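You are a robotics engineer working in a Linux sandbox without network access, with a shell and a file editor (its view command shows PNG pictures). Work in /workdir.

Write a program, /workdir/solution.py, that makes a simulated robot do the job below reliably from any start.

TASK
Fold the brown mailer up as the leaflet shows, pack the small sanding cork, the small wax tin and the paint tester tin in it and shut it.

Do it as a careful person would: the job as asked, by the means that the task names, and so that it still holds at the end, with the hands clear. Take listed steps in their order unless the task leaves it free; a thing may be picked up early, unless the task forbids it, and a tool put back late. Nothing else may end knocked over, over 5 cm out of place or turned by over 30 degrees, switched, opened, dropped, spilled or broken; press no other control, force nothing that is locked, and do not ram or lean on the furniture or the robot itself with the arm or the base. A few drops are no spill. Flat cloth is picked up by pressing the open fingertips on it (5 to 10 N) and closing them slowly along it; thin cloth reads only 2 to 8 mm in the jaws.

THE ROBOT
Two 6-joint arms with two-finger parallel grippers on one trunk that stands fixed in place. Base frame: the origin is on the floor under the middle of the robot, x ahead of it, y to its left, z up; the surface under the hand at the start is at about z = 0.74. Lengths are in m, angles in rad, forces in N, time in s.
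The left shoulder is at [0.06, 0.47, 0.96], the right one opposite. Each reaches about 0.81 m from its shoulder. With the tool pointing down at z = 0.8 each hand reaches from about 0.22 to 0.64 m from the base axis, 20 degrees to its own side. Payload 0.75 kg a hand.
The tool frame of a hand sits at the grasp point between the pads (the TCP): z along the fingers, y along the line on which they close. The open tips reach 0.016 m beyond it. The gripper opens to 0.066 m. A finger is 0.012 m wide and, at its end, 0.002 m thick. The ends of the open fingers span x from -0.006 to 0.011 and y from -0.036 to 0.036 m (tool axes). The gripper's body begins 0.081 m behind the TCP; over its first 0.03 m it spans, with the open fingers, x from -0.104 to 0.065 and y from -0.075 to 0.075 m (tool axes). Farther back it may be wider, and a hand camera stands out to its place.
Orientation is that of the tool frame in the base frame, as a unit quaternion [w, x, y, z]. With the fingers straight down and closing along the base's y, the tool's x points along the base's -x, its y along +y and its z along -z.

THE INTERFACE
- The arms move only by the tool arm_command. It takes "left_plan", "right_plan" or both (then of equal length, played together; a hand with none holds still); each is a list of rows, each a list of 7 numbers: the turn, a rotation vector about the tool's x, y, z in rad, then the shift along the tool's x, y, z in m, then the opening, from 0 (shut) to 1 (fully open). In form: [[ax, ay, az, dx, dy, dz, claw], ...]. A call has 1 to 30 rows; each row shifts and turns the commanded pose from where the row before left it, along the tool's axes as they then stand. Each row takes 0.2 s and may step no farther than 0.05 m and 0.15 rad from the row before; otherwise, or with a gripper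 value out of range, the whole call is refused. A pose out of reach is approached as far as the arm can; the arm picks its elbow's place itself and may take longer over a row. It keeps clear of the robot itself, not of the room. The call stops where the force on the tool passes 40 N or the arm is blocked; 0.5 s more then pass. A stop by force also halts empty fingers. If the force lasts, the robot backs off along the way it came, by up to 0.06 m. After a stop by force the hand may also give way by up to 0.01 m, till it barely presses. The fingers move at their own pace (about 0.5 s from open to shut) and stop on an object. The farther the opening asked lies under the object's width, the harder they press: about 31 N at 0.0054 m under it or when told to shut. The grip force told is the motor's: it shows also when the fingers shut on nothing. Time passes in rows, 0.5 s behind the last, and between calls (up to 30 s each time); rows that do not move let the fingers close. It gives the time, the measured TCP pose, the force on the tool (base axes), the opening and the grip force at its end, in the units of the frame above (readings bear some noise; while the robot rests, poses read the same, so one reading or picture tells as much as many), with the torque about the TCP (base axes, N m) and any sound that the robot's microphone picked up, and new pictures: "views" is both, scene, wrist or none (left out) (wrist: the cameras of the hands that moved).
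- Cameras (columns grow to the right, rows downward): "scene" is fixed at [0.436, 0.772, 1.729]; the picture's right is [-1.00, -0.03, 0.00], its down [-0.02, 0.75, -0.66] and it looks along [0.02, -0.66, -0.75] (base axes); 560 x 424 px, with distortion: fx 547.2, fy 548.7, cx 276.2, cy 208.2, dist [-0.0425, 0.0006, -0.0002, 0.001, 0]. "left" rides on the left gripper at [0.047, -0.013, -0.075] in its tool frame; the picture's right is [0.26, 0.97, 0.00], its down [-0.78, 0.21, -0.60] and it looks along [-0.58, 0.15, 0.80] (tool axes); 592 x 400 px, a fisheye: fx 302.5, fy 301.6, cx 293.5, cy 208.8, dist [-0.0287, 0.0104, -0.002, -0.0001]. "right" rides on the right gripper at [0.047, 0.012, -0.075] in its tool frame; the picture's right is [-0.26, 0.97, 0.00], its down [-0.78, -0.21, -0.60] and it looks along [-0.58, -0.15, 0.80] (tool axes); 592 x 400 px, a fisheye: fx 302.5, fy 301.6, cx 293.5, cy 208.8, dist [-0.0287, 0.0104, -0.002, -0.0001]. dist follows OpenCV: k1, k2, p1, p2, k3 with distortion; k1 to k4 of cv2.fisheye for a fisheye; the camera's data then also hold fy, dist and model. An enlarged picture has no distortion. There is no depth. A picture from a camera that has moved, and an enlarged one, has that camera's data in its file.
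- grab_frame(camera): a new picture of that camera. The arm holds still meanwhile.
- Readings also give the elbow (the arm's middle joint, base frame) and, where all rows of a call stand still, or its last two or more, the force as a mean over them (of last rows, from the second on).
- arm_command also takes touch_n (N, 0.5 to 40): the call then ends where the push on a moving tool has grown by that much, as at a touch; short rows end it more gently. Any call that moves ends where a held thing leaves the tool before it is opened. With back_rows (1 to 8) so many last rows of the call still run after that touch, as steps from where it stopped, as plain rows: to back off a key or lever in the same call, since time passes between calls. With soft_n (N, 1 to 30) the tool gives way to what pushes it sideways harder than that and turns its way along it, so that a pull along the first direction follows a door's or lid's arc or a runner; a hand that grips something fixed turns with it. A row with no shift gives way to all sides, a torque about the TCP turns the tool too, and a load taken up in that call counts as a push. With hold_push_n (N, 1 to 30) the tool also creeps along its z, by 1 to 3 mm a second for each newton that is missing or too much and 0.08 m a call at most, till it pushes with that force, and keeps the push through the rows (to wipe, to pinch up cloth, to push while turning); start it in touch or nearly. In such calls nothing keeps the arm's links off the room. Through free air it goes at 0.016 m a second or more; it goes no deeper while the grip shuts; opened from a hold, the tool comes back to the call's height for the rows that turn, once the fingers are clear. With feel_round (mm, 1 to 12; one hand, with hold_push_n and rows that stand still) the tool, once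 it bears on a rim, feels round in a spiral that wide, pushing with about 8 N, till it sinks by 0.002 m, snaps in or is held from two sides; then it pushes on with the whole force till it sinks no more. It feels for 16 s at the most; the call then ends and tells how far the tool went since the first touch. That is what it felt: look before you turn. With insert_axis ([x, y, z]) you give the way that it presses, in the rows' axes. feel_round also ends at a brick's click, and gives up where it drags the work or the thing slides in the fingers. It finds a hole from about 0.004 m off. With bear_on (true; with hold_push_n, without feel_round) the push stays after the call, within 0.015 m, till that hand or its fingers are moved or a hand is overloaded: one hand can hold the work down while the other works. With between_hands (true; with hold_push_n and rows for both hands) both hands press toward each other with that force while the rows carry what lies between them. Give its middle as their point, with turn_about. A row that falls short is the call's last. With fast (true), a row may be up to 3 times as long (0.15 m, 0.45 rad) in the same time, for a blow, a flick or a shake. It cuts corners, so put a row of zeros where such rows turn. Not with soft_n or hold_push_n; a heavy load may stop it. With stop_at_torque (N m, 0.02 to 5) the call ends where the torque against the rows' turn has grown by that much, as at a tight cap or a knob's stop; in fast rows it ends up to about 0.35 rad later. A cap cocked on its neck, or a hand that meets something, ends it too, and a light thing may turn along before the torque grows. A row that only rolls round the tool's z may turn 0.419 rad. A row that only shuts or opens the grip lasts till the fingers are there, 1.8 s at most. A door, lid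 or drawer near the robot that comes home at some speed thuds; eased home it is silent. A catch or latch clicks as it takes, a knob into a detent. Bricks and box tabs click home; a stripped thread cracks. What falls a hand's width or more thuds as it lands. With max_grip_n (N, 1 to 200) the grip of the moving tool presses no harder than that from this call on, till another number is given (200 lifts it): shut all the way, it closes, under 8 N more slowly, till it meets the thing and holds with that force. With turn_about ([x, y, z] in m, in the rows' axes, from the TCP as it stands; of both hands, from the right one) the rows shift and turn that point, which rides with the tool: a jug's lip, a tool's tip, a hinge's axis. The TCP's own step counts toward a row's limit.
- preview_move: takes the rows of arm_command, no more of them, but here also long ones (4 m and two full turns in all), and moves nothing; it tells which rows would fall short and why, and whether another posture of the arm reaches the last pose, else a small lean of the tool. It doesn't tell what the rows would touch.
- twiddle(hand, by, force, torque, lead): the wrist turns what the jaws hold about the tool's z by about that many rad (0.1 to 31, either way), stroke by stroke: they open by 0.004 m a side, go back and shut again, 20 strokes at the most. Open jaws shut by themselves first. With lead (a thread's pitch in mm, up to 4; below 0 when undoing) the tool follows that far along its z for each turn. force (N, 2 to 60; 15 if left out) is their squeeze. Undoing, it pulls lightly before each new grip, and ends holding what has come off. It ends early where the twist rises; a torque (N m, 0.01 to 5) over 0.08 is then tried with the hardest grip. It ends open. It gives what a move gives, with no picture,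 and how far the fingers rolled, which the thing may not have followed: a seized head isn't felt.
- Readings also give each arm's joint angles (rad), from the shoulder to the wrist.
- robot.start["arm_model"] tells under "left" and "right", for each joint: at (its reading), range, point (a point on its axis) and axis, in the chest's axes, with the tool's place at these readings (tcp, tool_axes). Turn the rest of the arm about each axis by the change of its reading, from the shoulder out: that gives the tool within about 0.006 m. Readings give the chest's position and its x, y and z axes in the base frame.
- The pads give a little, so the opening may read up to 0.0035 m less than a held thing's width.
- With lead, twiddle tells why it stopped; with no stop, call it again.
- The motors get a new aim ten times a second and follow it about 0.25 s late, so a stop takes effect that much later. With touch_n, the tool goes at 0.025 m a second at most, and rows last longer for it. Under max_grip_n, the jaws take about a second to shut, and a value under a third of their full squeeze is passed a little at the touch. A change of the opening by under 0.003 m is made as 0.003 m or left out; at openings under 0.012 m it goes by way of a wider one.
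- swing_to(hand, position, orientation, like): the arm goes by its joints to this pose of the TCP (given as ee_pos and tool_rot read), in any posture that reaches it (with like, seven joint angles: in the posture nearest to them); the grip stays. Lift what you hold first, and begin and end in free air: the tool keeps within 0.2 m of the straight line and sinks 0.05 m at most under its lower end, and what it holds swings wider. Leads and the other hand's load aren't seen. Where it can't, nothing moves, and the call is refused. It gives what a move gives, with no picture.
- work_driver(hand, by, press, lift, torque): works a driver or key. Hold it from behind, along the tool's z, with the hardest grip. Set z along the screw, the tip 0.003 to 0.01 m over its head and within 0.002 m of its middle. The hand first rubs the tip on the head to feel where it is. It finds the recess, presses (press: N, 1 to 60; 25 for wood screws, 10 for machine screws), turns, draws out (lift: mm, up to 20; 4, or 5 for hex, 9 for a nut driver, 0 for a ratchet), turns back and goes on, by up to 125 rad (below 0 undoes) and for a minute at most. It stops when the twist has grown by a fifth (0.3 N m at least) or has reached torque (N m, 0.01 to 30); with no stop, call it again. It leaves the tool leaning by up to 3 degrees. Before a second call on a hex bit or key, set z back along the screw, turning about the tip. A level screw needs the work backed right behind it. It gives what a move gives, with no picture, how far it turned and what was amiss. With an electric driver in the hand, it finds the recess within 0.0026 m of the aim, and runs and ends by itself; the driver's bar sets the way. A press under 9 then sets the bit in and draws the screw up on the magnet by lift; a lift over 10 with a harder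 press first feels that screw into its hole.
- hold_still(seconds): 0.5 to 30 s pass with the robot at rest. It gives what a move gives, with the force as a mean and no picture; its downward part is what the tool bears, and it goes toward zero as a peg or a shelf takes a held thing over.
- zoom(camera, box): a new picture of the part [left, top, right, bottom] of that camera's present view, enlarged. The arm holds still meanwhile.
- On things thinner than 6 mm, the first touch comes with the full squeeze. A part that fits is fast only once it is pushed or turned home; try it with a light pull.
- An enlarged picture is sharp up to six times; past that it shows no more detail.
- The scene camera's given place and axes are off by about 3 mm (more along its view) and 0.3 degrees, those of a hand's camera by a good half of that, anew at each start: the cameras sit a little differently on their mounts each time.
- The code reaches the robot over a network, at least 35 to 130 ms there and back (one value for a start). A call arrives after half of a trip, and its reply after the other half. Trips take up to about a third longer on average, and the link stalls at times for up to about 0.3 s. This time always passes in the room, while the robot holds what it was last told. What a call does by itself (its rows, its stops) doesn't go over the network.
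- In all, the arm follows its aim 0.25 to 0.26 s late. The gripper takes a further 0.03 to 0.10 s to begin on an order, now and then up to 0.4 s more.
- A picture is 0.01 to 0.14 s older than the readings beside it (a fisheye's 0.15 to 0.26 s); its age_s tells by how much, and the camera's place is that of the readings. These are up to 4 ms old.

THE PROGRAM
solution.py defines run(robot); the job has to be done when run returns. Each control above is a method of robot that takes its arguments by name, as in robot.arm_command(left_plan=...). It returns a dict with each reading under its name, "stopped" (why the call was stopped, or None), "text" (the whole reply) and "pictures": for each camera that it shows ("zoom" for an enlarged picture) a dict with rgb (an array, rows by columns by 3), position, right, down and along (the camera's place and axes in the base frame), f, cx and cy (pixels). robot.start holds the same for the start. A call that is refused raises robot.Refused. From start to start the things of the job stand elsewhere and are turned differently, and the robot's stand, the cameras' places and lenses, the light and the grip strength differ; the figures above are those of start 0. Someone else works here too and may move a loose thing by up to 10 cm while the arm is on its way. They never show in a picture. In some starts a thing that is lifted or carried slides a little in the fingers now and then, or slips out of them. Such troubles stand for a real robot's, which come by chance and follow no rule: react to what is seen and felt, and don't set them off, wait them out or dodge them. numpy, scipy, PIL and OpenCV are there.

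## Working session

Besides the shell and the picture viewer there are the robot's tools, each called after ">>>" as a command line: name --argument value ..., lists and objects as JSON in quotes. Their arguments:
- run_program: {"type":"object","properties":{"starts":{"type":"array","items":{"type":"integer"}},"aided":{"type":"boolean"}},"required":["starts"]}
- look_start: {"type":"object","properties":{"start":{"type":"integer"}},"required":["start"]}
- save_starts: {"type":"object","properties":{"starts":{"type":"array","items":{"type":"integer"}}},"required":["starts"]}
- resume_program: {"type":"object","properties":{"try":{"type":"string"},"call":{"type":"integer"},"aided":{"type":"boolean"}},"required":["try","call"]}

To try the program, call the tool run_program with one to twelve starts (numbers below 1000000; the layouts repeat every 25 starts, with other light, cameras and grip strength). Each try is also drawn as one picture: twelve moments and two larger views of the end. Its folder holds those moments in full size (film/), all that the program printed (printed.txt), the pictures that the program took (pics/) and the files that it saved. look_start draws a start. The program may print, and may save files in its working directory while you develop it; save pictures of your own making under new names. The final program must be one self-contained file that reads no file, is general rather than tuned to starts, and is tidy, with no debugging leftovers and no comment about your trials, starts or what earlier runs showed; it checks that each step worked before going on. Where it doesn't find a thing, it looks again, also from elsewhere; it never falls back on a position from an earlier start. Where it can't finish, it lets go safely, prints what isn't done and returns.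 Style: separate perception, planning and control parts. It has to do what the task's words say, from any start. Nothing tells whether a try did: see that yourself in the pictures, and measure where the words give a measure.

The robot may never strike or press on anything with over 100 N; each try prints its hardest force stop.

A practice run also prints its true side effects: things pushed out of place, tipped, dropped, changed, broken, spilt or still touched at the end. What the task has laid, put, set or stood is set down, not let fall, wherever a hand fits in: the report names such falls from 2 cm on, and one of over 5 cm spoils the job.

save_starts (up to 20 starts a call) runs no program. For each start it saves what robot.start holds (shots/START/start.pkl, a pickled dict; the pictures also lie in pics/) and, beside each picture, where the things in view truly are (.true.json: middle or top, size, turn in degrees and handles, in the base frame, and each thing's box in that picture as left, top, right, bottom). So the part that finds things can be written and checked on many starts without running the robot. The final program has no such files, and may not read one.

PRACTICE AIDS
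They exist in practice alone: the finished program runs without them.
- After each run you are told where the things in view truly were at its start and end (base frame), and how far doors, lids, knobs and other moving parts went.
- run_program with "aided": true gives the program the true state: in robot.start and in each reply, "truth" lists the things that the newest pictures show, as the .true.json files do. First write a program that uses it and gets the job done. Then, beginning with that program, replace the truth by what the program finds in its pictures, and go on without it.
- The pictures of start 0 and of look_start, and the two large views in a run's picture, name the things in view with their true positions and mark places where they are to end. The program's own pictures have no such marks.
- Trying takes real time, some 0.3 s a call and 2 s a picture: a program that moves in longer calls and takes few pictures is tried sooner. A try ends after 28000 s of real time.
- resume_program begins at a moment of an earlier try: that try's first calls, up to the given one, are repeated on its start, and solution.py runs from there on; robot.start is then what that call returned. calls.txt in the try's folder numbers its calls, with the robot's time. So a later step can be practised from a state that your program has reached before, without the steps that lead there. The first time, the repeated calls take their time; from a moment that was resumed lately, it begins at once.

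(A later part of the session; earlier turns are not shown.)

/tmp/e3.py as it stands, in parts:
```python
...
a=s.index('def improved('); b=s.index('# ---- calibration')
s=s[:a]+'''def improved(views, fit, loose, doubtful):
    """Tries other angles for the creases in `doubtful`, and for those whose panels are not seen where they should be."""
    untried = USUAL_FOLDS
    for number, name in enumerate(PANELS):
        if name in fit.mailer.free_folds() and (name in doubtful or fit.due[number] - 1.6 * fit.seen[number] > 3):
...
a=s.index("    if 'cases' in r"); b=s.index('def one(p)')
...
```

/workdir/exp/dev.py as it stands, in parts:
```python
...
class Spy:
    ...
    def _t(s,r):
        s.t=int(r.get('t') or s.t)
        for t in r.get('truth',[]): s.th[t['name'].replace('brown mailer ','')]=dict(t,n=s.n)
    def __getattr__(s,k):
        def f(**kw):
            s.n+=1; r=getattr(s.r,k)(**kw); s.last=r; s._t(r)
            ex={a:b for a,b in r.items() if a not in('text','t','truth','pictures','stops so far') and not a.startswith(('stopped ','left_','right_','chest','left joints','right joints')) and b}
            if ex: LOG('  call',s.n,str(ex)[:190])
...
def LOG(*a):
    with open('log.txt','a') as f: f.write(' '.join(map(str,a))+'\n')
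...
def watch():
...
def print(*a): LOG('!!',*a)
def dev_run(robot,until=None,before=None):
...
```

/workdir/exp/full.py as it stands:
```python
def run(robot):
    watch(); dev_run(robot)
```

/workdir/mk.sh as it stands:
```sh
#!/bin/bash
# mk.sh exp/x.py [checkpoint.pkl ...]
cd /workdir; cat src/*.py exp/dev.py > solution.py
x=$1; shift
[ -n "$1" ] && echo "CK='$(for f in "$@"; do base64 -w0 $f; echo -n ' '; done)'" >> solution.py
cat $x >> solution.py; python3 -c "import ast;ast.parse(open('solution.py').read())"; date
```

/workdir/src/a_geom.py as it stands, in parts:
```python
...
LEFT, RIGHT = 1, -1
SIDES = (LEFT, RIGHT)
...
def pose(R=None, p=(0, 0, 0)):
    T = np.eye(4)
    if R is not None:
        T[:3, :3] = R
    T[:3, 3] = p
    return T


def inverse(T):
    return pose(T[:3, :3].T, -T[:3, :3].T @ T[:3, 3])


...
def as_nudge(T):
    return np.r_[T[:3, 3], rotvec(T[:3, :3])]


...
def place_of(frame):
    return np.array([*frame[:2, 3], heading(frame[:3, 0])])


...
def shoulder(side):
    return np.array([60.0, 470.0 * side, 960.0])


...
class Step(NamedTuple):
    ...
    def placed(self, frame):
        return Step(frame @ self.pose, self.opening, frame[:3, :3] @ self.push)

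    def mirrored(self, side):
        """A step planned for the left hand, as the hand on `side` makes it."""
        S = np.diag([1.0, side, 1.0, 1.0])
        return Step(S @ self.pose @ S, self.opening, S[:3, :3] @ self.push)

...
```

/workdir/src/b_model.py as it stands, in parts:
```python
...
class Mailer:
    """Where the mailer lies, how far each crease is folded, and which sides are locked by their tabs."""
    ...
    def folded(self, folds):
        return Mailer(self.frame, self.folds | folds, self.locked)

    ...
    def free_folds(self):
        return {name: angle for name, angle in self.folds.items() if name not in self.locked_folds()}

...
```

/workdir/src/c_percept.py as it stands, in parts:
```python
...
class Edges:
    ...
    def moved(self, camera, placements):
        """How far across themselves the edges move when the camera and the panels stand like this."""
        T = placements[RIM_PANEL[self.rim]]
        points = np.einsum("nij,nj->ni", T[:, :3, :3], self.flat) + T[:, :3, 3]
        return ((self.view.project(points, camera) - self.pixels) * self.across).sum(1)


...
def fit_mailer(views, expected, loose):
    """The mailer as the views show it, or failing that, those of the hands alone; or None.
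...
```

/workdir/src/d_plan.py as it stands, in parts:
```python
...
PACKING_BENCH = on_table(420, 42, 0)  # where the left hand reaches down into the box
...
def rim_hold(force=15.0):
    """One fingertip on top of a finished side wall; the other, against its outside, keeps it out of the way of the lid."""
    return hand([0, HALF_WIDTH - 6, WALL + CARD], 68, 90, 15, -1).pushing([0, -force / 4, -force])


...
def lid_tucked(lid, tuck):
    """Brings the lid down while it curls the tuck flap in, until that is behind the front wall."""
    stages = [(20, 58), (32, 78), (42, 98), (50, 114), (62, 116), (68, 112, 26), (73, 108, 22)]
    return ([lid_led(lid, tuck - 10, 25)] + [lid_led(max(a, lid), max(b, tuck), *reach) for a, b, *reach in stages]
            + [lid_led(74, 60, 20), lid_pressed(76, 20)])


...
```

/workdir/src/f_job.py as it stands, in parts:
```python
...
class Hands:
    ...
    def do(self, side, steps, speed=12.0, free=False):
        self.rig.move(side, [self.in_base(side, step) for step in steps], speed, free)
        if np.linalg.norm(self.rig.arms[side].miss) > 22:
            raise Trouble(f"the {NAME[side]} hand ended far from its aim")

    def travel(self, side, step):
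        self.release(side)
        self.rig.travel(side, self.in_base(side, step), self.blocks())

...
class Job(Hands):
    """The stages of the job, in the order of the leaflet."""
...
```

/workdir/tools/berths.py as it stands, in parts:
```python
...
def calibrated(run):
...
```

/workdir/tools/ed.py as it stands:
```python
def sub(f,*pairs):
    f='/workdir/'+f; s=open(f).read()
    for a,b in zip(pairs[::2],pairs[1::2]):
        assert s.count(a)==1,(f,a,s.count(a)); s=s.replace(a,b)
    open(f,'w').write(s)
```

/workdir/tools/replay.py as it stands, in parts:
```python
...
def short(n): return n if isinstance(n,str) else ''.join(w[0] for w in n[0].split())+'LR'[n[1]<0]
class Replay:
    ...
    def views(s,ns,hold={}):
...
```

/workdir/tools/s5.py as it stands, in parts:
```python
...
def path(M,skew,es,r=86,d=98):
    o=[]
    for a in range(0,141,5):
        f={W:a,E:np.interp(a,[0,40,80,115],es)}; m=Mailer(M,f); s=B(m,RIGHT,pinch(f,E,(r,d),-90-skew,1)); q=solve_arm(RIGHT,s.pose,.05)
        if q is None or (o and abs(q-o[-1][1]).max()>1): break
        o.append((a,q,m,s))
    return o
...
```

View /workdir/view/a.png

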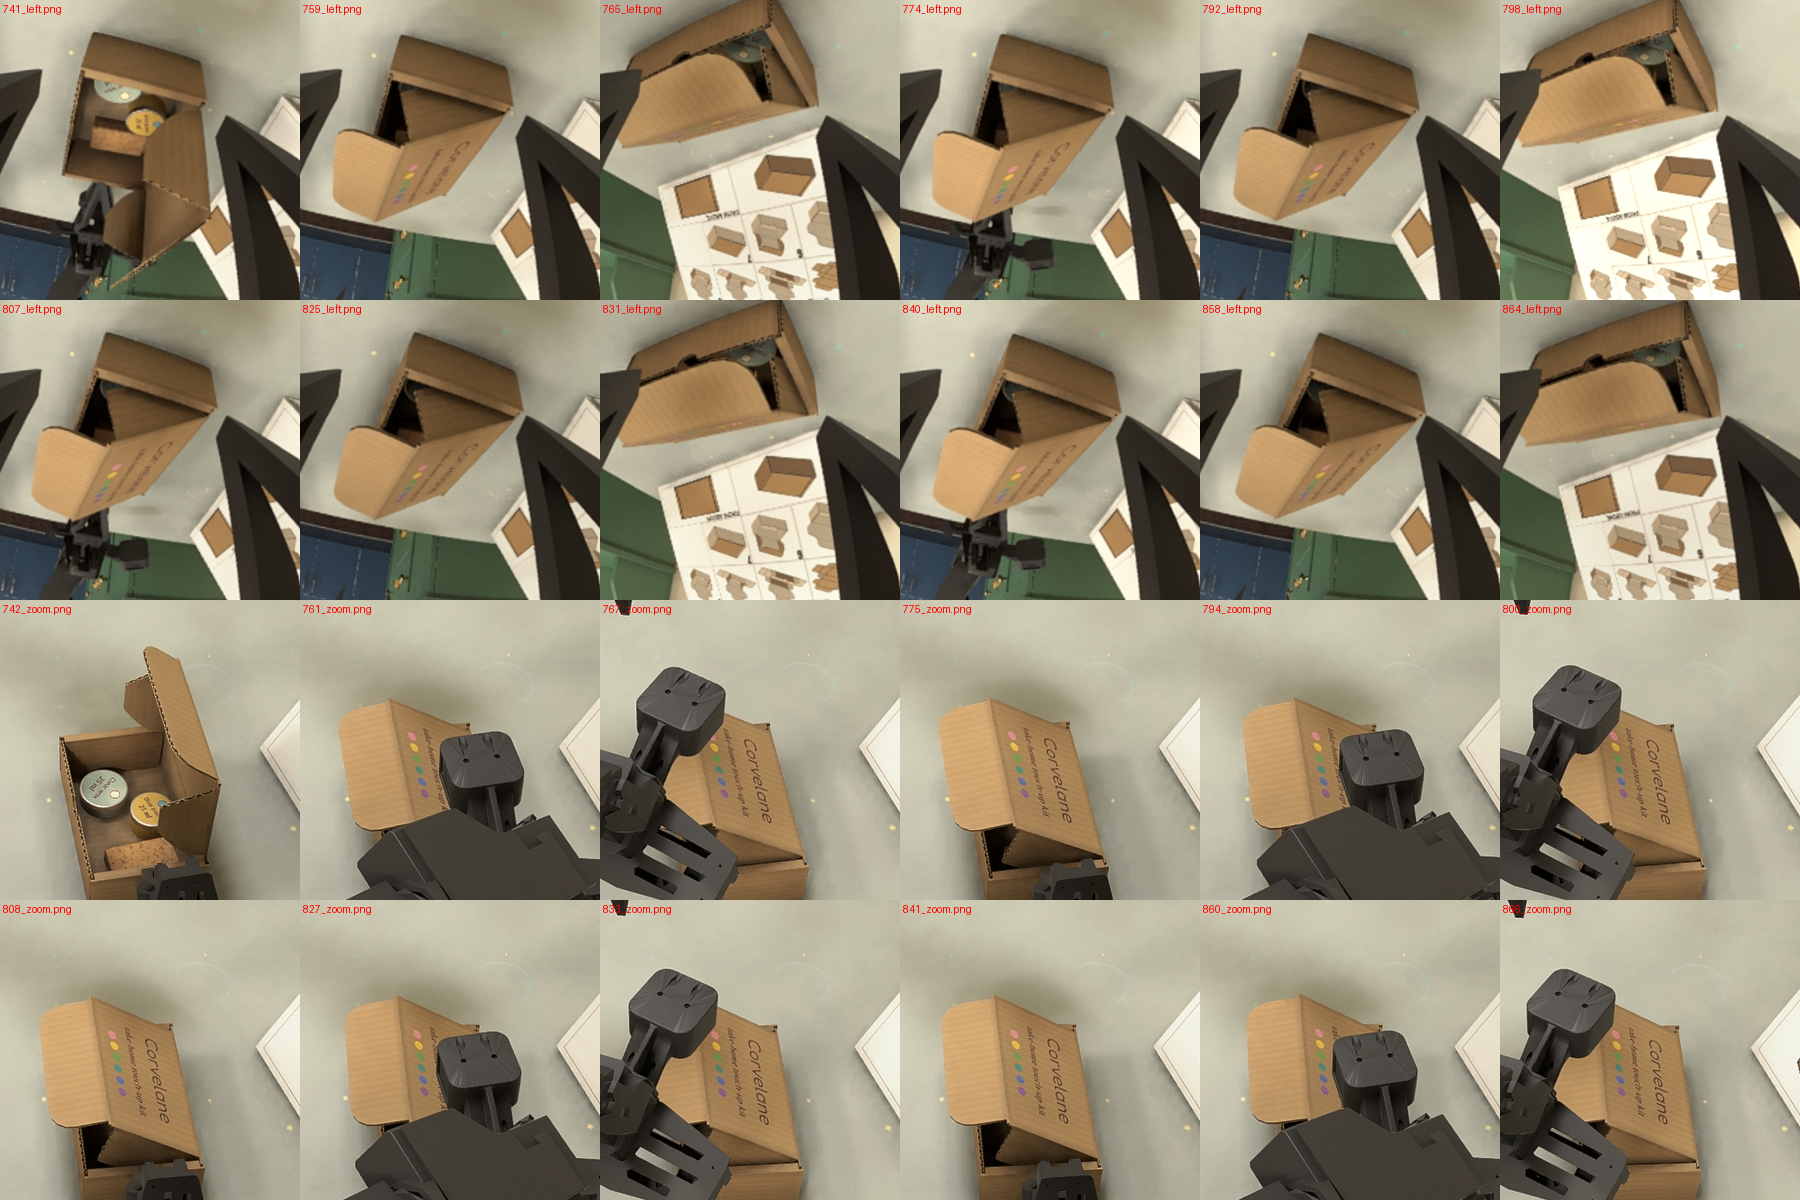

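>>> save_starts --starts '[212,213,214,215,216,217,218,219,220,221,222,223]'

```text
shots/212: start.pkl, pics/000_scene.true.json, pics/000_right.true.json, pics/000_left.true.json
shots/213: start.pkl, pics/000_scene.true.json, pics/000_right.true.json, pics/000_left.true.json
shots/214: start.pkl, pics/000_scene.true.json, pics/000_right.true.json, pics/000_left.true.json
shots/215: start.pkl, pics/000_scene.true.json, pics/000_right.true.json, pics/000_left.true.json
shots/216: start.pkl, pics/000_scene.true.json, pics/000_right.true.json, pics/000_left.true.json
shots/217: start.pkl, pics/000_scene.true.json, pics/000_right.true.json, pics/000_left.true.json
shots/218: start.pkl, pics/000_scene.true.json, pics/000_right.true.json, pics/000_left.true.json
shots/219: start.pkl, pics/000_scene.true.json, pics/000_right.true.json, pics/000_left.true.json
shots/220: start.pkl, pics/000_scene.true.json, pics/000_right.true.json, pics/000_left.true.json
shots/221: start.pkl, pics/000_scene.true.json, pics/000_right.true.json, pics/000_left.true.json
shots/222: start.pkl, pics/000_scene.true.json, pics/000_right.true.json, pics/000_left.true.json
shots/223: start.pkl, pics/000_scene.true.json, pics/000_right.true.json, pics/000_left.true.json
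```

```bash
cd /workdir; cat > tools/r215.py <<'EOF'
import sys; sys.path.insert(0,'/workdir/tools')
from berths import *
R=calibrated('074_start215')
for s in SIDES: a=R.cal.arms[s]; print((a.offsets*1000).round(),as_nudge(inverse(pose(p=shoulder(s)))@a.base@pose(p=shoulder(s)))*[1,1,1,1e3,1e3,1e3])
m=Mailer(PACKING_BENCH,{('wing',RIGHT):88,('wing',LEFT):88},SIDES)
for x in R.groups:
    ns=[n for n,_ in x]
    if ns[0]<735: continue
    V=R.views(ns,{RIGHT:rim_hold().mirrored(RIGHT).placed(m.frame)} if len(ns)==2 else {})
    h={'tuck':55} if ns[0]<745 else {'lid':90,'tuck':90} if len(ns)==3 else {}
    m=fit_mailer(V,m.folded(h),list(h)) or m; print(ns,place_of(m.frame),{short(k):round(v) for k,v in m.free_folds().items()})
EOF
python3 tools/r215.py; grep -h -A7 "shut_lid" runs/069_start14[5-7]/log.txt | cut -c1-150
```

```text
cal 13 13 [266.5   0.5 -12. ]
cal 13 26 [303.5   2.   -1.8]
[  1.  -3.  -1. -54. -34.   4.] [-0.5  1.7 -1.3 -3.6  1.4  7.6]
[-0.  1.  4. -0. 18. -5.] [ 6.7  0.2 -1.   1.4 -2.3 -4.3]
[741, 742] [418.   27.3  -1.4] {'lid': 0, 'tuck': 54, 'wL': 92, 'wR': 90}
[759, 760, 761] [418.7  28.7  -2.9] {'lid': 56, 'tuck': 44, 'wL': 105, 'wR': 90}
[765, 766, 767] [421.3  28.4  -2.8] {'lid': 90, 'tuck': 80, 'wL': 106, 'wR': 90}
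[774, 775] [418.4  27.6  -2.9] {'lid': 56, 'tuck': 43, 'wL': 104, 'wR': 90}
[792, 793, 794] [420.8  28.3  -4.9] {'lid': 56, 'tuck': 46, 'wL': 104, 'wR': 90}
[798, 799, 800] [423.1  27.7  -5.1] {'lid': 56, 'tuck': 55, 'wL': 94, 'wR': 91}
[807, 808] [420.8  28.   -5.2] {'lid': 56, 'tuck': 45, 'wL': 94, 'wR': 91}
[825, 826, 827] [422.7  28.6  -6.7] {'lid': 56, 'tuck': 46, 'wL': 93, 'wR': 91}
[831, 832, 833] [425.8  28.   -7.2] {'lid': 57, 'tuck': 49, 'wL': 92, 'wR': 96}
[840, 841] [423.5  28.1  -7. ] {'lid': 55, 'tuck': 45, 'wL': 94, 'wR': 95}
[858, 859, 860] [426.2  30.1  -8.1] {'lid': 57, 'tuck': 45, 'wL': 94, 'wR': 95}
[864, 865, 866] [429.8  30.9  -8.7] {'lid': 57, 'tuck': 48, 'wL': 93, 'wR': 97}
# 704 shut_lid | t 1222 real 2209  
    ?? 712 fit [ 0.   0.2 -0.4] tuck 56/52 tR 82/95
    715 r [-12  82  66] m [-4 -3  0] f [ 2 -3 -6] w50  
    716 r [-12  82  66] m [-8 -5 -2] f [  2  -2 -11] w50  
    ?? 719 fit [ 0.9 -0.8  0.5] tR 82/95 iR 98/85 wR 88/93
    721 l [ 58  -2 173] m [ 0  0 -1] f [ 2 -3 -1] w43  box 426 23 742 yaw -94 tilt 1
  call 723 {'stopped': 'stopped in row 9 (left hand): the held thing left the tool; the commanded pose is now the measured one'}
    724 l [-40   0  82] m [39  5 43] f [ -8   1 -26] w22 lid=26 tuck=143 iR=84 wR=97 box 417 26 742 yaw -92 tilt 0
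--
# 741 shut_lid | t 1281 real 2327  
    744 r [-12  82  66] m [-5 -3  0] f [ 1 -1 -5] w50  
    745 r [-12  82  66] m [-9 -5 -2] f [  2  -3 -12] w50  
    ?? 749 fit [-0.3 -1.3 -0.3] tuck 87/92 tR 82/95 iR 98/84
    753 l [-40   0  82] m [25 -1 22] f [ -4  -1 -17] w25 lid=48 tuck=148 oR=89 wR=101 box 397 25 741 yaw -85 tilt 0
  call 754 {'stopped': 'stopped in row 8 (left hand): the force on the tool passed its limit at 44 N (the readings are from after the stop); the comma
    754 l [-33   0  62] m [0 0 0] f [0 0 0] w22 lid=44 
!! While trying to fold the lid: stopped in row 8 (left hand): the force on the tool passed its limit at 44 N (the readings are from after the stop); 
--
# 764 shut_lid | t 1324 real 2393  
    767 r [-12  82  66] m [-3 -3  0] f [ 1 -1 -4] w50  
    768 r [-12  82  66] m [-9 -7 -2] f [  2  -2 -11] w50 wR=95 
    ?? 771 fit [-0.1 -1.7 -0.6] tR 82/95 iR 98/84
    773 l [ 12  -4 152] m [ 1 -1  0] f [0 0 0] w37  box 395 23 742 yaw -82 tilt 0
    774 l [-40   0  82] m [31 -2 26] f [ -6   2 -17] w23 lid=46 tuck=144 wR=100 box 393 24 741 yaw -81 tilt 0
  call 775 {'stopped': 'stopped in row 7 (left hand): the force on the tool passed its limit at 47 N (the readings are from after the stop); the comma
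    775 l [-33   0  62] m [0 0 0] f [0 0 0] w20 lid=43 tuck=149 
--
# 785 shut_lid | t 1356 real 2461  
    788 r [-12  82  66] m [-3 -4  0] f [ 1 -1 -4] w50  
    789 r [-12  82  66] m [-6 -6 -1] f [  1  -1 -11] w49 wR=97 
    ?? 792 fit [ 0.6 -1.4 -0.2] tR 82/95 iR 98/84 wR 90/97
    794 l [ 12  -4 152] m [1 0 0] f [ 0  0 -1] w37  box 395 19 742 yaw -79 tilt 0
  call 795 {'stopped': 'stopped in row 18 (left hand): the held thing left the tool; the commanded pose is now the measured one'}
    796 l [-40   0  82] m [20 -3 20] f [ -4   2 -12] w25 lid=54 tuck=147 wR=100 box 391 19 741 yaw -77 tilt 0
  call 797 {'stopped': 'stopped in row 7 (left hand): the force on the tool passed its limit at 50 N (the readings are from after the stop); the comma
--
    self.fold("lid", 84, self.shut_lid)
    ~~~~~~~~~^^^^^^^^^^^^^^^^^^^^^^^^^^
  File "solution.py", line 1950, in fold
    self.achieve(f"fold the {label(name)}", lambda: self.mailer.folds[name] >= least, act, tries)
    ~~~~~~~~~~~~^^^^^^^^^^^^^^^^^^^^^^^^^^^^^^^^^^^^^^^^^^^^^^^^^^^^^^^^^^^^^^^^^^^^^^^^^^^^^^^^^
  File "solution.py", line 1714, in achieve
    raise Unfinished(what)
<run_path>.Unfinished: fold the lid
--
# 723 shut_lid | t 1257 real 2276  
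    ?? 731 fit [-0.  -0.1  0.2] tuck 56/51 tL 82/94 iL 98/86 tR 82/95
    735 r [-12  82  65] m [-9 -6 -2] f [  2  -3 -13] w49  
    ?? 738 fit [-0.7 -1.3  0.1] tuck 56/51 tR 82/95 iR 98/84
    742 l [-40   0  82] m [29 -1 28] f [ -8   3 -15] w23 lid=44 tuck=145 oR=89 tR=96 wR=100 box 420 29 742 yaw -86 tilt 0
  call 743 {'stopped': 'stopped in row 7 (left hand): the force on the tool passed its limit at 50 N (the readings are from after the stop); the comma
    743 l [-33   0  62] m [0 0 0] f [0 0 0] w19 lid=40 tuck=152 
!! While trying to fold the lid: stopped in row 7 (left hand): the force on the tool passed its limit at 50 N (the readings are from after the stop); 
--
# 759 shut_lid | t 1312 real 2387  
    762 r [-12  82  66] m [-4 -3  0] f [ 1 -1 -5] w50  
    763 r [-12  82  65] m [-10  -6  -2] f [  2  -2 -11] w49  
    ?? 767 fit [ 0.2 -0.6 -0.2] tR 82/95 iR 98/84
    769 l [ 16  -4 156] m [-1  0  1] f [ 1 -1 -1] w38  box 418 23 742 yaw -84 tilt 0
    771 l [-40   0  82] m [29 -2 26] f [ -7   3 -14] w23 lid=46 tuck=149 wR=101 box 416 23 741 yaw -83 tilt 0
  call 772 {'stopped': 'stopped in row 7 (left hand): the force on the tool passed its limit at 51 N (the readings are from after the stop); the comma
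    772 l [-33   0  62] m [0 0 0] f [0 0 0] w20 lid=42 tuck=151 
--
# 782 shut_lid | t 1354 real 2466  
    785 r [-12  82  66] m [-5 -4  0] f [ 0  0 -4] w50  
    786 r [-12  82  65] m [-7 -5 -1] f [  2  -2 -11] w50 wR=97 
    ?? 789 fit [ 1.3 -0.9  0.4] tR 82/95 iR 98/84 wR 92/97
    792 l [-40   0  82] m [ 5 -4  8] f [-1  0 -5] w23 lid=68 tuck=112 wR=124 
    793 l [-33   0  62] m [-2 -5 20] f [  5 -11 -24] w22 lid=76 tuck=116 wR=151 
    795 l [-20   0 104] m [ 1 -1  4] f [ 1 -3 -4] w0 lid=59 tuck=89 wR=108 box 418 19 741 yaw -81 tilt 0
    796 l [-20  13 201] m [ 0 -1  1] f [ 1 -2 -3] w0 lid=47 wR=102 
--
# 812 shut_lid | t 1417 real 2587  
    816 r [-12  82  65] m [-9 -6 -2] f [ 1 -1 -9] w50 wR=101 
    ?? 820 fit [-1.  -0.4 -0. ] tR 82/95 iR 98/84 wR 93/101
    823 l [-40   0  82] m [ 3 -4  7] f [-1  1 -3] w20 lid=71 tuck=102 wR=132 
    824 l [-33   0  62] m [ -5 -11  26] f [  3  -6 -23] w0 lid=76 tuck=100 iR=83 wR=150 box 418 17 742 yaw -81 tilt 0
    827 l [-19  14 199] m [0 1 1] f [ 1 -2 -1] w0 back=89 lid=47 tuck=88 wR=101 
    829 r [-20  76  70] m [ 0  1 -1] f [0 0 1] w50 lid=43 
    830 r [-19 138 125] m [ 1 -1  0] f [-1  1  2] w50 tL=93 wR=93 
--
    self.fold("lid", 84, self.shut_lid)
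    ~~~~~~~~~^^^^^^^^^^^^^^^^^^^^^^^^^^
  File "solution.py", line 1950, in fold
    self.achieve(f"fold the {label(name)}", lambda: self.mailer.folds[name] >= least, act, tries)
    ~~~~~~~~~~~~^^^^^^^^^^^^^^^^^^^^^^^^^^^^^^^^^^^^^^^^^^^^^^^^^^^^^^^^^^^^^^^^^^^^^^^^^^^^^^^^^
  File "solution.py", line 1714, in achieve
    raise Unfinished(what)
<run_path>.Unfinished: fold the lid
--
# 705 shut_lid | t 1187 real 2204  
    ?? 713 fit [-0.1  0.8  0.5] tL 82/93 iL 98/86 tR 82/95
    717 r [-12  82  65] m [-10  -5  -1] f [  2  -3 -13] w50  box 427 27 744 yaw -92 tilt 1
    ?? 720 fit [ 0.1 -2.2  0.1] tuck 45/50 tL 82/93 tR 82/95 iR 98/85 wR 89/93
  call 724 {'stopped': 'stopped in row 9 (left hand): the held thing left the tool; the commanded pose is now the measured one'}
    725 l [-40   0  82] m [40  6 41] f [-10   0 -23] w22 lid=26 tuck=145 wR=96 box 418 30 741 yaw -90 tilt 0
  call 726 {'stopped': 'stopped in row 7 (left hand): the force on the tool passed its limit at 40 N (the readings are from after the stop); the comma
    726 l [-33   0  62] m [0 0 0] f [0 0 0] w8 lid=20 tuck=172 wR=94 box 412 32 741 yaw -89 tilt 0
--
# 742 shut_lid | t 1245 real 2329  
    746 r [-12  82  66] m [-9 -6 -2] f [  2  -3 -12] w50  box 401 24 744 yaw -86 tilt 2
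    ?? 750 fit [-1.  -2.1  0. ] tuck 86/92 tL 82/93 tR 82/95 iR 98/84
  call 753 {'stopped': 'stopped in row 21 (left hand): the held thing left the tool; the commanded pose is now the measured one'}
    754 l [-40   0  82] m [48  4 41] f [-11   3 -23] w19 lid=26 tuck=152 iR=84 wR=97 box 395 23 742 yaw -85 tilt 0
  call 755 {'stopped': 'stopped in row 6 (left hand): the force on the tool passed its limit at 48 N (the readings are from after the stop); the comma
    755 l [-33   0  62] m [0 0 0] f [0 0 0] w8 lid=19 tuck=172 wR=94 box 391 24 742 yaw -83 tilt 0
!! While trying to fold the lid: stopped in row 6 (left hand): the force on the tool passed its limit at 48 N (the readings are from after the stop); 
--
# 765 shut_lid | t 1286 real 2403  
    769 r [-12  82  66] m [-7 -6 -2] f [  2  -2 -10] w50  
    ?? 772 fit [ 1.  -1.4  0.3] tL 82/93 tR 82/95 iR 98/84
  call 775 {'stopped': 'stopped in row 15 (left hand): the held thing left the tool; the commanded pose is now the measured one'}
  call 776 {'stopped': 'stopped in row 9 (left hand): the held thing left the tool; the commanded pose is now the measured one'}
  call 777 {'stopped': 'stopped in row 11 (left hand): the held thing left the tool; the commanded pose is now the measured one'}
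    778 l [-40   0  82] m [44  6 26] f [ -7  -1 -22] w21 lid=23 tuck=159 wR=97 box 367 16 741 yaw -75 tilt 0
  call 779 {'stopped': 'stopped in row 6 (left hand): the force on the tool passed its limit at 42 N (the readings are from after the stop); the comma
--
# 789 shut_lid | t 1329 real 2486  
    791 r [-12  82  76] m [-4 -1 -2] f [0 1 0] w50  
    793 r [-12  82  66] m [-5 -7 -2] f [  0  -1 -10] w50  
    ?? 796 fit [-0.2 -0.   0.1] tL 82/93 tR 82/95 iR 98/84
  call 799 {'stopped': 'stopped in row 18 (left hand): the held thing left the tool; the commanded pose is now the measured one'}
  call 800 {'stopped': 'stopped in row 10 (left hand): the held thing left the tool; the commanded pose is now the measured one'}
    801 l [-40   0  82] m [54 -4 38] f [ -9  -1 -26] w48 tuck=119 box 356 10 741 yaw -72 tilt 0
  call 802 {'stopped': 'stopped in row 9 (left hand): the force on the tool passed its limit at 47 N (the readings are from after the stop); the comma
--
    self.fold("lid", 84, self.shut_lid)
    ~~~~~~~~~^^^^^^^^^^^^^^^^^^^^^^^^^^
  File "solution.py", line 1950, in fold
    self.achieve(f"fold the {label(name)}", lambda: self.mailer.folds[name] >= least, act, tries)
    ~~~~~~~~~~~~^^^^^^^^^^^^^^^^^^^^^^^^^^^^^^^^^^^^^^^^^^^^^^^^^^^^^^^^^^^^^^^^^^^^^^^^^^^^^^^^^
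  File "solution.py", line 1714, in achieve
    raise Unfinished(what)
<run_path>.Unfinished: fold the lid
```

```bash
cd /workdir; python3 - <<'EOF'
import sys; sys.path.insert(0,'tools')
from ed import sub
sub('exp/dev.py','''        for t in r.get('truth',[]): s.th''','''        for t in r.get('truth',[]):
            o=s.th.get(t['name'])
            if o and t['name'] in ('small sanding cork','small wax tin','paint tester tin','brown mailer') and r.get('left_width',0)>.06 and r.get('right_width',0)>.06 and np.linalg.norm(np.subtract(t['centre'],o['centre']))>.02: LOG('    JUMP',s.n,o['n'],t['name'],np.array(o['centre'])*1000,np.array(t['centre'])*1000,'hand',s.__dict__.get('_h'),np.array(r['left_ee_pos'])*1000)
        if 'left_ee_pos' in r: s._h=np.array(r['left_ee_pos'])*1000
        for t in r.get('truth',[]): s.th''')
EOF
./mk.sh exp/full.py
```

```text
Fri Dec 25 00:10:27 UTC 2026
```

>>> run_program --starts '[215,211,214,223]' --aided true

```text
start 215: the program ran to its end; ended at 1236 s after 698 calls; force stops 0; side effects: none; picture: runs/076_start215/film.png
truly, at the start (base frame, m): brown mailer middle [0.259, -0.007, 0.741], turned -102.0 degrees; small sanding cork middle [0.466, 0.323, 0.749], turned 36.0 degrees; brown mailer inside top [0.263, -0.008, 0.743], turned -102.0 degrees; small wax tin middle [0.436, 0.17, 0.75], turned -92.0 degrees; paint tester tin middle [0.314, 0.268, 0.753], turned -6.0 degrees; gilt ornament middle [0.505, 0.505, 0.746], turned 0.0 degrees; brown mailer back wall middle [0.34, -0.024, 0.741], turned to -0.0 degrees (shut 90.0, open 0.0); white china knob middle [0.472, 0.589, 0.752], turned -90.0 degrees; brown mailer right back ear middle [0.317, -0.13, 0.741], turned to 0.0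 degrees (shut 90.0, open 0.0); brown mailer right outer wall middle [0.235, -0.122, 0.741], turned to -0.0 degrees (shut 90.0, open 0.0); brown mailer left inner wall middle [0.296, 0.17, 0.741], turned to 0.0 degrees (shut 90.0, open 0.0); white china knob middle [0.53, 0.589, 0.752], turned -90.0 degrees; brown mailer front wall middle [0.178, 0.01, 0.741], turned to -0.0 degrees (shut 90.0, open 0.0); brown mailer right wall top middle [0.228, -0.154, 0.741], turned to 0.0 degrees (shut 90.0, open 0.0); brown mailer lid middle [0.42, -0.041, 0.741], turned to -0.0 degrees (shut 90.0, open 0.0); brown mailer right front ear middle [0.157, -0.097, 0.741], turned to -0.0 degrees (shut 90.0, open 0.0)
truly, at the end (base frame, m): brown mailer left wall top middle [0.422, 0.119, 0.8], turned to 81.3 degrees (shut 90.0, open 0.0); brown mailer left outer wall middle [0.422, 0.123, 0.771], turned to 89.6 degrees (shut 90.0, open 0.0); brown mailer left lid wing middle [0.423, 0.109, 0.776], turned to 94.2 degrees (shut 90.0, open 0.0); brown mailer left inner wall middle [0.422, 0.115, 0.772], turned to 97.9 degrees (shut 90.0, open 0.0); brown mailer right wall top middle [0.415, -0.051, 0.8], turned to 83.6 degrees (shut 90.0, open 0.0); brown mailer right outer wall middle [0.415, -0.054, 0.771], turned to 89.6 degrees (shut 90.0, open 0.0); brown mailer lid middle [0.419, 0.034, 0.797], turned to 91.5 degrees (shut 90.0, open 0.0); brown mailer right inner wall middle [0.415, -0.047, 0.772], turned to 95.6 degrees (shut 90.0, open 0.0); brown mailer front wall middle [0.364, 0.037, 0.77], turned to 89.4 degrees (shut 90.0, open 0.0); brown mailer tuck flap middle [0.367, 0.036, 0.769], turned to 88.1 degrees (shut 90.0, open 0.0); brown mailer back wall middle [0.472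, 0.032, 0.771], turned to 91.0 degrees (shut 90.0, open 0.0); leaflet middle [0.706, -0.076, 0.873], turned -81.0 degrees; gilt ornament middle [0.505, 0.505, 0.746], turned 0.0 degrees; white china knob middle [0.472, 0.589, 0.752], turned -90.0 degrees; white china knob middle [0.53, 0.589, 0.752], turned -90.0 degrees
truly, parts that move: brown mailer back wall turns from 90 (shut) to 0 (open) degrees: -0 at the start, -0 to 140.9 on the way, 91 at the end; brown mailer right back ear turns from 90 (shut) to 0 (open) degrees: 0 at the start, -16.1 to 169.5 on the way, 90 at the end; brown mailer right outer wall turns from 90 (shut) to 0 (open) degrees: -0 at the start, -0.7 to 90.5 on the way, 89.6 at the end; brown mailer left inner wall turns from 90 (shut) to 0 (open) degrees: 0 at the start, -0.1 to 108.3 on the way, 97.9 at the end; brown mailer front wall turns from 90 (shut) to 0 (open) degrees: -0 at the start, -0 to 140.3 on the way, 89.4 at the end; brown mailer right wall top turns from 90 (shut) to 0 (open) degrees: 0 at the start, 0 to 99 on the way, 83.6 at the end; brown mailer lid turns from 90 (shut) to 0 (open) degrees: -0 at the start, -2.3 to 91.5 on the way, 91.5 at the end; brown mailer right front ear turns from 90 (shut) to 0 (open) degrees: -0 at the start, -16.8 to 168.9 on the way, 89.9 at the end

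start 211: the program ran to its end; ended at 1231 s after 718 calls; force stops 0; side effects: none; picture: runs/076_start211/film.png
truly, at the start (base frame, m): brown mailer middle [0.326, -0.136, 0.741], turned -72.0 degrees; small sanding cork middle [0.311, 0.147, 0.749], turned 27.0 degrees; brown mailer inside top [0.33, -0.135, 0.743], turned -72.0 degrees; small wax tin middle [0.283, 0.026, 0.753], turned -12.0 degrees; paint tester tin middle [0.407, 0.154, 0.753], turned 133.0 degrees; brown mailer left lid wing middle [0.453, 0.008, 0.741], turned to 0.0 degrees (shut 90.0, open 0.0); brown mailer left back ear middle [0.37, -0.008, 0.741], turned to 0.0 degrees (shut 90.0, open 0.0); brown mailer left inner wall middle [0.27, 0.037, 0.741], turned to 0.0 degrees (shut 90.0, open 0.0); brown mailer left wall top middle [0.28, 0.006, 0.741], turned to 0.0 degrees (shut 90.0, open 0.0); brown mailer right outer wall middle [0.362, -0.248, 0.741], turned to 0.0 degrees (shut 90.0, open 0.0); brown mailer right back ear middle [0.437, -0.214, 0.741], turned to 0.0 degrees (shut 90.0, open 0.0); brown mailer right wall top middle [0.372, -0.279, 0.741], turned to 0.0 degrees (shut 90.0, open 0.0); brown mailer left outer wall middle [0.29, -0.024, 0.741], turned to -0.0 degrees (shut 90.0, open 0.0); brown mailer back wall middle [0.405, -0.111, 0.741], turned to -0.0 degrees (shut 90.0, open 0.0); brown mailer right front ear middle [0.282, -0.265, 0.741], turned to -0.0 degrees (shut 90.0, open 0.0); brown mailer right inner wall middle [0.382, -0.309, 0.741], turned to 0.0 degrees (shut 90.0, open 0.0)
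truly, at the end (base frame, m): brown mailer middle [0.426, 0.028, 0.741], turned -94.0 degrees; brown mailer left wall top middle [0.432, 0.113, 0.799], turned to 91.2 degrees (shut 90.0, open 0.0); brown mailer left outer wall middle [0.432, 0.117, 0.771], turned to 89.5 degrees (shut 90.0, open 0.0); brown mailer left lid wing middle [0.432, 0.104, 0.776], turned to 94.0 degrees (shut 90.0, open 0.0); brown mailer left inner wall middle [0.432, 0.109, 0.771], turned to 88.1 degrees (shut 90.0, open 0.0); brown mailer right wall top middle [0.42, -0.057, 0.799], turned to 92.0 degrees (shut 90.0, open 0.0); brown mailer right outer wall middle [0.42, -0.06, 0.771], turned to 89.5 degrees (shut 90.0, open 0.0); brown mailer lid middle [0.427, 0.028, 0.797], turned to 91.4 degrees (shut 90.0, open 0.0); brown mailer right inner wall middle [0.421, -0.053, 0.771], turned to 87.3 degrees (shut 90.0, open 0.0); brown mailer right lid wing middle [0.422, -0.047, 0.776], turned to 93.6 degrees (shut 90.0, open 0.0); brown mailer front wall middle [0.372, 0.032, 0.77], turned to 89.3 degrees (shut 90.0, open 0.0); brown mailer tuck flap middle [0.375, 0.032, 0.769], turned to 88.1 degrees (shut 90.0, open 0.0); brown mailer back wall middle [0.48, 0.025, 0.771], turned to 91.0 degrees (shut 90.0, open 0.0); gilt ornament middle [0.555, 0.355, 0.746], turned 0.0 degrees; white china knob middle [0.522, 0.439, 0.752], turned -90.0 degrees; white china knob middle [0.58, 0.439, 0.752], turned -90.0 degrees
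truly, parts that move: brown mailer left lid wing turns from 90 (shut) to 0 (open) degrees: 0 at the start, -1.4 to 169.9 on the way, 94 at the end; brown mailer left back ear turns from 90 (shut) to 0 (open) degrees: 0 at the start, -1 to 169.8 on the way, 89.5 at the end; brown mailer left inner wall turns from 90 (shut) to 0 (open) degrees: 0 at the start, 0 to 104.8 on the way, 88.1 at the end; brown mailer left wall top turns from 90 (shut) to 0 (open) degrees: 0 at the start, 0 to 98.1 on the way, 91.2 at the end; brown mailer right outer wall turns from 90 (shut) to 0 (open) degrees: 0 at the start, -0.3 to 90.5 on the way, 89.5 at the end; brown mailer right back ear turns from 90 (shut) to 0 (open) degrees: 0 at the start, -16.8 to 168.8 on the way, 89.5 at the end; brown mailer right wall top turns from 90 (shut) to 0 (open) degrees: 0 at the start, 0 to 99.5 on the way, 92 at the end; brown mailer left outer wall turns from 90 (shut) to 0 (open) degrees: -0 at the start, -0.2 to 90.6 on the way, 89.5 at the end

start 214: the program ran to its end; ended at 1290 s after 755 calls; force stops 0; side effects: none; picture: runs/076_start214/film.png
truly, at the start (base frame, m): brown mailer middle [0.382, -0.235, 0.741], turned -105.0 degrees; small sanding cork middle [0.576, -0.106, 0.749], turned 88.0 degrees; brown mailer inside top [0.386, -0.236, 0.743], turned -105.0 degrees; small wax tin middle [0.484, 0.21, 0.75], turned 5.0 degrees; paint tester tin middle [0.519, 0.034, 0.753], turned -17.0 degrees; brown mailer left inner wall middle [0.43, -0.06, 0.741], turned to 0.0 degrees (shut 90.0, open 0.0); brown mailer front wall middle [0.302, -0.213, 0.741], turned to 0.0 degrees (shut 90.0, open 0.0); brown mailer left wall top middle [0.422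, -0.09, 0.741], turned to 0.0 degrees (shut 90.0, open 0.0); brown mailer left front ear middle [0.332, -0.108, 0.741], turned to -0.0 degrees (shut 90.0, open 0.0); brown mailer right front ear middle [0.275, -0.318, 0.741], turned to -0.0 degrees (shut 90.0, open 0.0); brown mailer right outer wall middle [0.351, -0.348, 0.741], turned to -0.0 degrees (shut 90.0, open 0.0); brown mailer left outer wall middle [0.413, -0.121, 0.741], turned to -0.0 degrees (shut 90.0, open 0.0); brown mailer back wall middle [0.462, -0.257, 0.741], turned to -0.0 degrees (shut 90.0, open 0.0); brown mailer right wall top middle [0.342, -0.379, 0.741], turned to 0.0 degrees (shut 90.0, open 0.0); brown mailer right back ear middle [0.432, -0.361, 0.741], turned to 0.0 degrees (shut 90.0, open 0.0); brown mailer left back ear middle [0.489, -0.152, 0.741], turned to 0.0 degrees (shut 90.0, open 0.0)
truly, at the end (base frame, m): brown mailer middle [0.419, 0.042, 0.741], turned -93.0 degrees; brown mailer left wall top middle [0.424, 0.127, 0.8], turned to 87.1 degrees (shut 90.0, open 0.0); brown mailer left front ear middle [0.393, 0.129, 0.769], turned to 89.5 degrees (shut 90.0, open 0.0); brown mailer right wall top middle [0.414, -0.043, 0.8], turned to 82.7 degrees (shut 90.0, open 0.0); brown mailer left lid wing middle [0.424, 0.118, 0.776], turned to 92.2 degrees (shut 90.0, open 0.0); brown mailer front wall middle [0.365, 0.045, 0.77], turned to 89.4 degrees (shut 90.0, open 0.0); brown mailer lid middle [0.419, 0.042, 0.797], turned to 91.5 degrees (shut 90.0, open 0.0); brown mailer left inner wall middle [0.424, 0.123, 0.771], turned to 92.2 degrees (shut 90.0, open 0.0); brown mailer left outer wall middle [0.424, 0.13, 0.771], turned to 89.5 degrees (shut 90.0, open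 0.0); brown mailer tuck flap middle [0.368, 0.045, 0.769], turned to 88.0 degrees (shut 90.0, open 0.0); brown mailer right outer wall middle [0.413, -0.046, 0.771], turned to 89.6 degrees (shut 90.0, open 0.0); brown mailer right lid wing middle [0.415, -0.033, 0.776], turned to 94.0 degrees (shut 90.0, open 0.0); brown mailer right inner wall middle [0.414, -0.039, 0.772], turned to 96.6 degrees (shut 90.0, open 0.0); brown mailer back wall middle [0.472, 0.039, 0.771], turned to 91.0 degrees (shut 90.0, open 0.0); gilt ornament middle [0.605, 0.355, 0.746], turned 0.0 degrees; white china knob middle [0.572, 0.439, 0.752], turned -90.0 degrees
truly, parts that move: brown mailer left inner wall turns from 90 (shut) to 0 (open) degrees: 0 at the start, -0.1 to 108.6 on the way, 92.2 at the end; brown mailer front wall turns from 90 (shut) to 0 (open) degrees: 0 at the start, 0 to 140.4 on the way, 89.4 at the end; brown mailer left wall top turns from 90 (shut) to 0 (open) degrees: 0 at the start, -0.1 to 95.1 on the way, 87.1 at the end; brown mailer left front ear turns from 90 (shut) to 0 (open) degrees: -0 at the start, -10.2 to 170.6 on the way, 89.5 at the end; brown mailer right front ear turns from 90 (shut) to 0 (open) degrees: -0 at the start, -18.3 to 169.8 on the way, 89.6 at the end; brown mailer right outer wall turns from 90 (shut) to 0 (open) degrees: -0 at the start, -1.9 to 90.5 on the way, 89.6 at the end; brown mailer left outer wall turns from 90 (shut) to 0 (open) degrees: -0 at the start, -1.1 to 90.7 on the way, 89.5 at the end; brown mailer back wall turns from 90 (shut) to 0 (open) degrees: -0 at the start, -0 to 141.2 on the way, 91 at the end

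start 223: the program ran to its end; ended at 1317 s after 752 calls; force stops 0; side effects: none; picture: runs/076_start223/film.png
truly, at the start (base frame, m): brown mailer middle [0.448, -0.099, 0.742], turned 132.0 degrees; small sanding cork middle [0.575, 0.098, 0.749], turned -85.0 degrees; brown mailer inside top [0.445, -0.102, 0.743], turned 132.0 degrees; small wax tin middle [0.301, 0.217, 0.75], turned -56.0 degrees; paint tester tin middle [0.389, 0.148, 0.753], turned 45.0 degrees; brown mailer right inner wall middle [0.328, 0.036, 0.742], turned to -0.0 degrees (shut 90.0, open 0.0); brown mailer right front ear middle [0.437, 0.036, 0.742], turned to -0.0 degrees (shut 90.0, open 0.0); brown mailer right wall top middle [0.349, 0.012, 0.742], turned to -0.0 degrees (shut 90.0, open 0.0); brown mailer right outer wall middle [0.37, -0.012, 0.742], turned to -0.0 degrees (shut 90.0, open 0.0); brown mailer right back ear middle [0.315, -0.073, 0.742], turned to -0.0 degrees (shut 90.0, open 0.0); brown mailer right lid wing middle [0.26, -0.136, 0.742], turned to -0.0 degrees (shut 90.0, open 0.0); brown mailer back wall middle [0.386, -0.155, 0.742], turned to -0.0 degrees (shut 90.0, open 0.0); brown mailer front wall middle [0.51, -0.044, 0.742], turned to -0.0 degrees (shut 90.0, open 0.0); brown mailer lid middle [0.326, -0.209, 0.742], turned to 0.0 degrees (shut 90.0, open 0.0); brown mailer tuck flap middle [0.268, -0.26, 0.741], turned to 0.0 degrees (shut 90.0, open 0.0); brown mailer left lid wing middle [0.39, -0.283, 0.742], turned to -0.0 degrees (shut 90.0, open 0.0)
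truly, at the end (base frame, m): brown mailer left wall top middle [0.431, 0.116, 0.799], turned to 91.2 degrees (shut 90.0, open 0.0); brown mailer left outer wall middle [0.431, 0.119, 0.771], turned to 89.5 degrees (shut 90.0, open 0.0); brown mailer left lid wing middle [0.431, 0.107, 0.776], turned to 92.8 degrees (shut 90.0, open 0.0); brown mailer left inner wall middle [0.431, 0.112, 0.771], turned to 88.1 degrees (shut 90.0, open 0.0); brown mailer right wall top middle [0.422, -0.054, 0.8], turned to 85.8 degrees (shut 90.0, open 0.0); brown mailer right outer wall middle [0.422, -0.057, 0.771], turned to 89.5 degrees (shut 90.0, open 0.0); brown mailer lid middle [0.427, 0.031, 0.797], turned to 91.4 degrees (shut 90.0, open 0.0); brown mailer right inner wall middle [0.422, -0.05, 0.772], turned to 93.5 degrees (shut 90.0, open 0.0); brown mailer right lid wing middle [0.424, -0.045, 0.776], turned to 93.6 degrees (shut 90.0, open 0.0); brown mailer front wall middle [0.372, 0.034, 0.77], turned to 89.4 degrees (shut 90.0, open 0.0); brown mailer tuck flap middle [0.375, 0.033, 0.769], turned to 88.1 degrees (shut 90.0, open 0.0); brown mailer back wall middle [0.48, 0.028, 0.771], turned to 91.0 degrees (shut 90.0, open 0.0); gilt ornament middle [0.555, 0.455, 0.746], turned 0.0 degrees; white china knob middle [0.522, 0.539, 0.752], turned -90.0 degrees; white china knob middle [0.58, 0.539, 0.752], turned -90.0 degrees
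truly, parts that move: brown mailer right inner wall turns from 90 (shut) to 0 (open) degrees: -0 at the start, -0 to 107.9 on the way, 93.5 at the end; brown mailer right front ear turns from 90 (shut) to 0 (open) degrees: -0 at the start, -17.5 to 170.1 on the way, 89.7 at the end; brown mailer right wall top turns from 90 (shut) to 0 (open) degrees: -0 at the start, -0 to 99.2 on the way, 85.8 at the end; brown mailer right outer wall turns from 90 (shut) to 0 (open) degrees: -0 at the start, -0.8 to 90.5 on the way, 89.5 at the end; brown mailer right back ear turns from 90 (shut) to 0 (open) degrees: -0 at the start, -17.2 to 168.9 on the way, 89.5 at the end; brown mailer right lid wing turns from 90 (shut) to 0 (open) degrees: -0 at the start, -1.2 to 172 on the way, 93.6 at the end; brown mailer back wall turns from 90 (shut) to 0 (open) degrees: -0 at the start, -0 to 141 on the way, 91 at the end; brown mailer front wall turns from 90 (shut) to 0 (open) degrees: -0 at the start, -0 to 140.5 on the way, 89.4 at the end
```

```bash
cd /workdir; cat src/*.py > solution.py; for d in runs/076_*; do echo == $d; grep -e JUMP -e '!!' -e ' cal ' $d/log.txt | cut -c1-190; grep -A8 "shut_lid" $d/log.txt | cut -c1-120; done; ls runs/076_start215/ck* | tail -3
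```

```text
== runs/076_start211
    cal 13 13 [ -2.  -6.   2. 122.   2.  18.] [  0.  -1.   2.   6. -34.  60.]
    cal 13 26 [ -2.  -7.   5. 122.   0.  18.] [  0.   4.  -0.   5. -34.  60.]
# 700 shut_lid | t 1179 real 2373  
    703 l [-23  -5 108] m [-4 -3  2] f [ 3 -3 -3] w32 back=91 lid=48 tuck=107 
    704 l [-40   0  82] m [-1 -1  1] f [0 0 1] w20 lid=74 tuck=102 
    705 l [-33   0  62] m [-4 -1 -4] f [-1  2 -1] w0 lid=92 tuck=88 tR=93 iR=88 box 426 27 741 yaw -94 tilt 0
    ?? 718 fit [-0.7 -0.1  0.6] tL 82/91 iL 98/88 tR 82/92 iR 98/87
DONE 718 1230 real 2477  
== runs/076_start214
    cal 13 13 [-1. -5. -2. 32. -1. 42.] [ -1.  -4.  -4.  50.   6. -95.]
    cal 13 26 [-1. -9.  1. 31. -2. 43.] [ -1.  -4.  -5.  50.   6. -96.]
# 731 shut_lid | t 1231 real 2441  
    734 l [-23  -5 108] m [-1 -3  3] f [1 0 0] w32 lid=47 tuck=111 
    735 l [-40   0  82] m [ 0 -5  2] f [-3  4  4] w20 lid=73 tuck=102 
    736 l [-33   0  62] m [-5  0 -4] f [ 0  1 -2] w0 lid=92 tuck=88 beR=90 box 419 42 741 yaw -93 tilt 0
    738 l [-20   0 104] m [-1 -3  1] f [ 0  0 -1] w0 back=91 
    ?? 749 fit [-0.6  1.2 -0.4] tuck 54/88 tL 82/87 iL 98/92
    ?? 755 fit [ 1.   0.8 -0.5] tL 82/87 iL 98/92
DONE 755 1290 real 2566  
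== runs/076_start215
    cal 13 13 [  1.  -2.  -4. -53. -33.   3.] [-0.  1.  3. -0. 19. -6.]
    cal 13 26 [  1.  -1.  -3. -53. -34.   2.] [-0.  0.  4. -0. 19. -6.]
# 680 shut_lid | t 1184 real 2339 front=90 
    683 l [-23  -5 108] m [-4 -4  1] f [0 1 1] w33 lid=49 tuck=106 
    684 l [-40   0  82] m [ 1 -1  2] f [ 0  0 -1] w20 lid=74 tuck=102 box 415 33 741 yaw -91 tilt 0
    685 l [-33   0  62] m [-2 -1 -4] f [ 0  1 -5] w0 lid=92 tuck=88 beR=91 box 418 33 741 yaw -93 tilt 0
    688 l [-20  13 195] m [ 1 -1  0] f [-1  1 -1] w0 back=91 
    ?? 698 fit [-1.8 -1.5  0.3] lid 87/92
DONE 698 1235 real 2440  
== runs/076_start223
    cal 11 11 [-0. -1.  5. -2. -1. 56.] [ -1.   3.   2.  34.   8. -37.]
    cal 13 24 [ 0.  0.  7. -1. -2. 57.] [ -1.   5.   2.  34.   7. -35.]
# 734 shut_lid | t 1263 real 2532  
    737 l [-23  -5 108] m [-1 -1  0] f [ 3 -3 -2] w31 lid=49 tuck=112 
    738 l [-40   0  82] m [ 0 -1  0] f [-1  1  1] w20 lid=75 tuck=101 
    739 l [-33   0  62] m [-4  0 -4] f [-1  1 -2] w0 lid=92 tuck=88 tL=91 tR=86 iR=94 box 427 30 741 yaw -93 tilt 0
    742 l [-21  14 195] m [-1  1 -1] f [-2  2  4] w0 back=91 
    ?? 752 fit [-0.3  0.7  0.2] tL 82/91 iL 98/88 iR 98/94
DONE 752 1316 real 2655  
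runs/076_start215/ck_0667.pkl
runs/076_start215/ck_0680.pkl
runs/076_start215/ck_0698.pkl
```

```bash
cd /workdir; cat > exp/x.py <<'EOF'
def run(robot):
    watch()
    offs=[[-7,0,3]]
    def tuck(self):
        o=offs.pop(0) if offs else [0,0,0]
        start, *steps = lid_tucked(self.mailer.folds["lid"], self.mailer.folds["tuck"])
        self.travel(LEFT, start.moved([20, 25, 22]))
        self.do(LEFT, [start.moved([10, 0, 8])], free=True)
        for s in [start]+steps: self.do(LEFT,[s.moved(o)],6)
    Job.tuck_lid_in=tuck
    dev_run(robot)
EOF
./mk.sh exp/x.py runs/076_start215/ck_0680.pkl
```

```text
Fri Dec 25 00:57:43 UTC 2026
```

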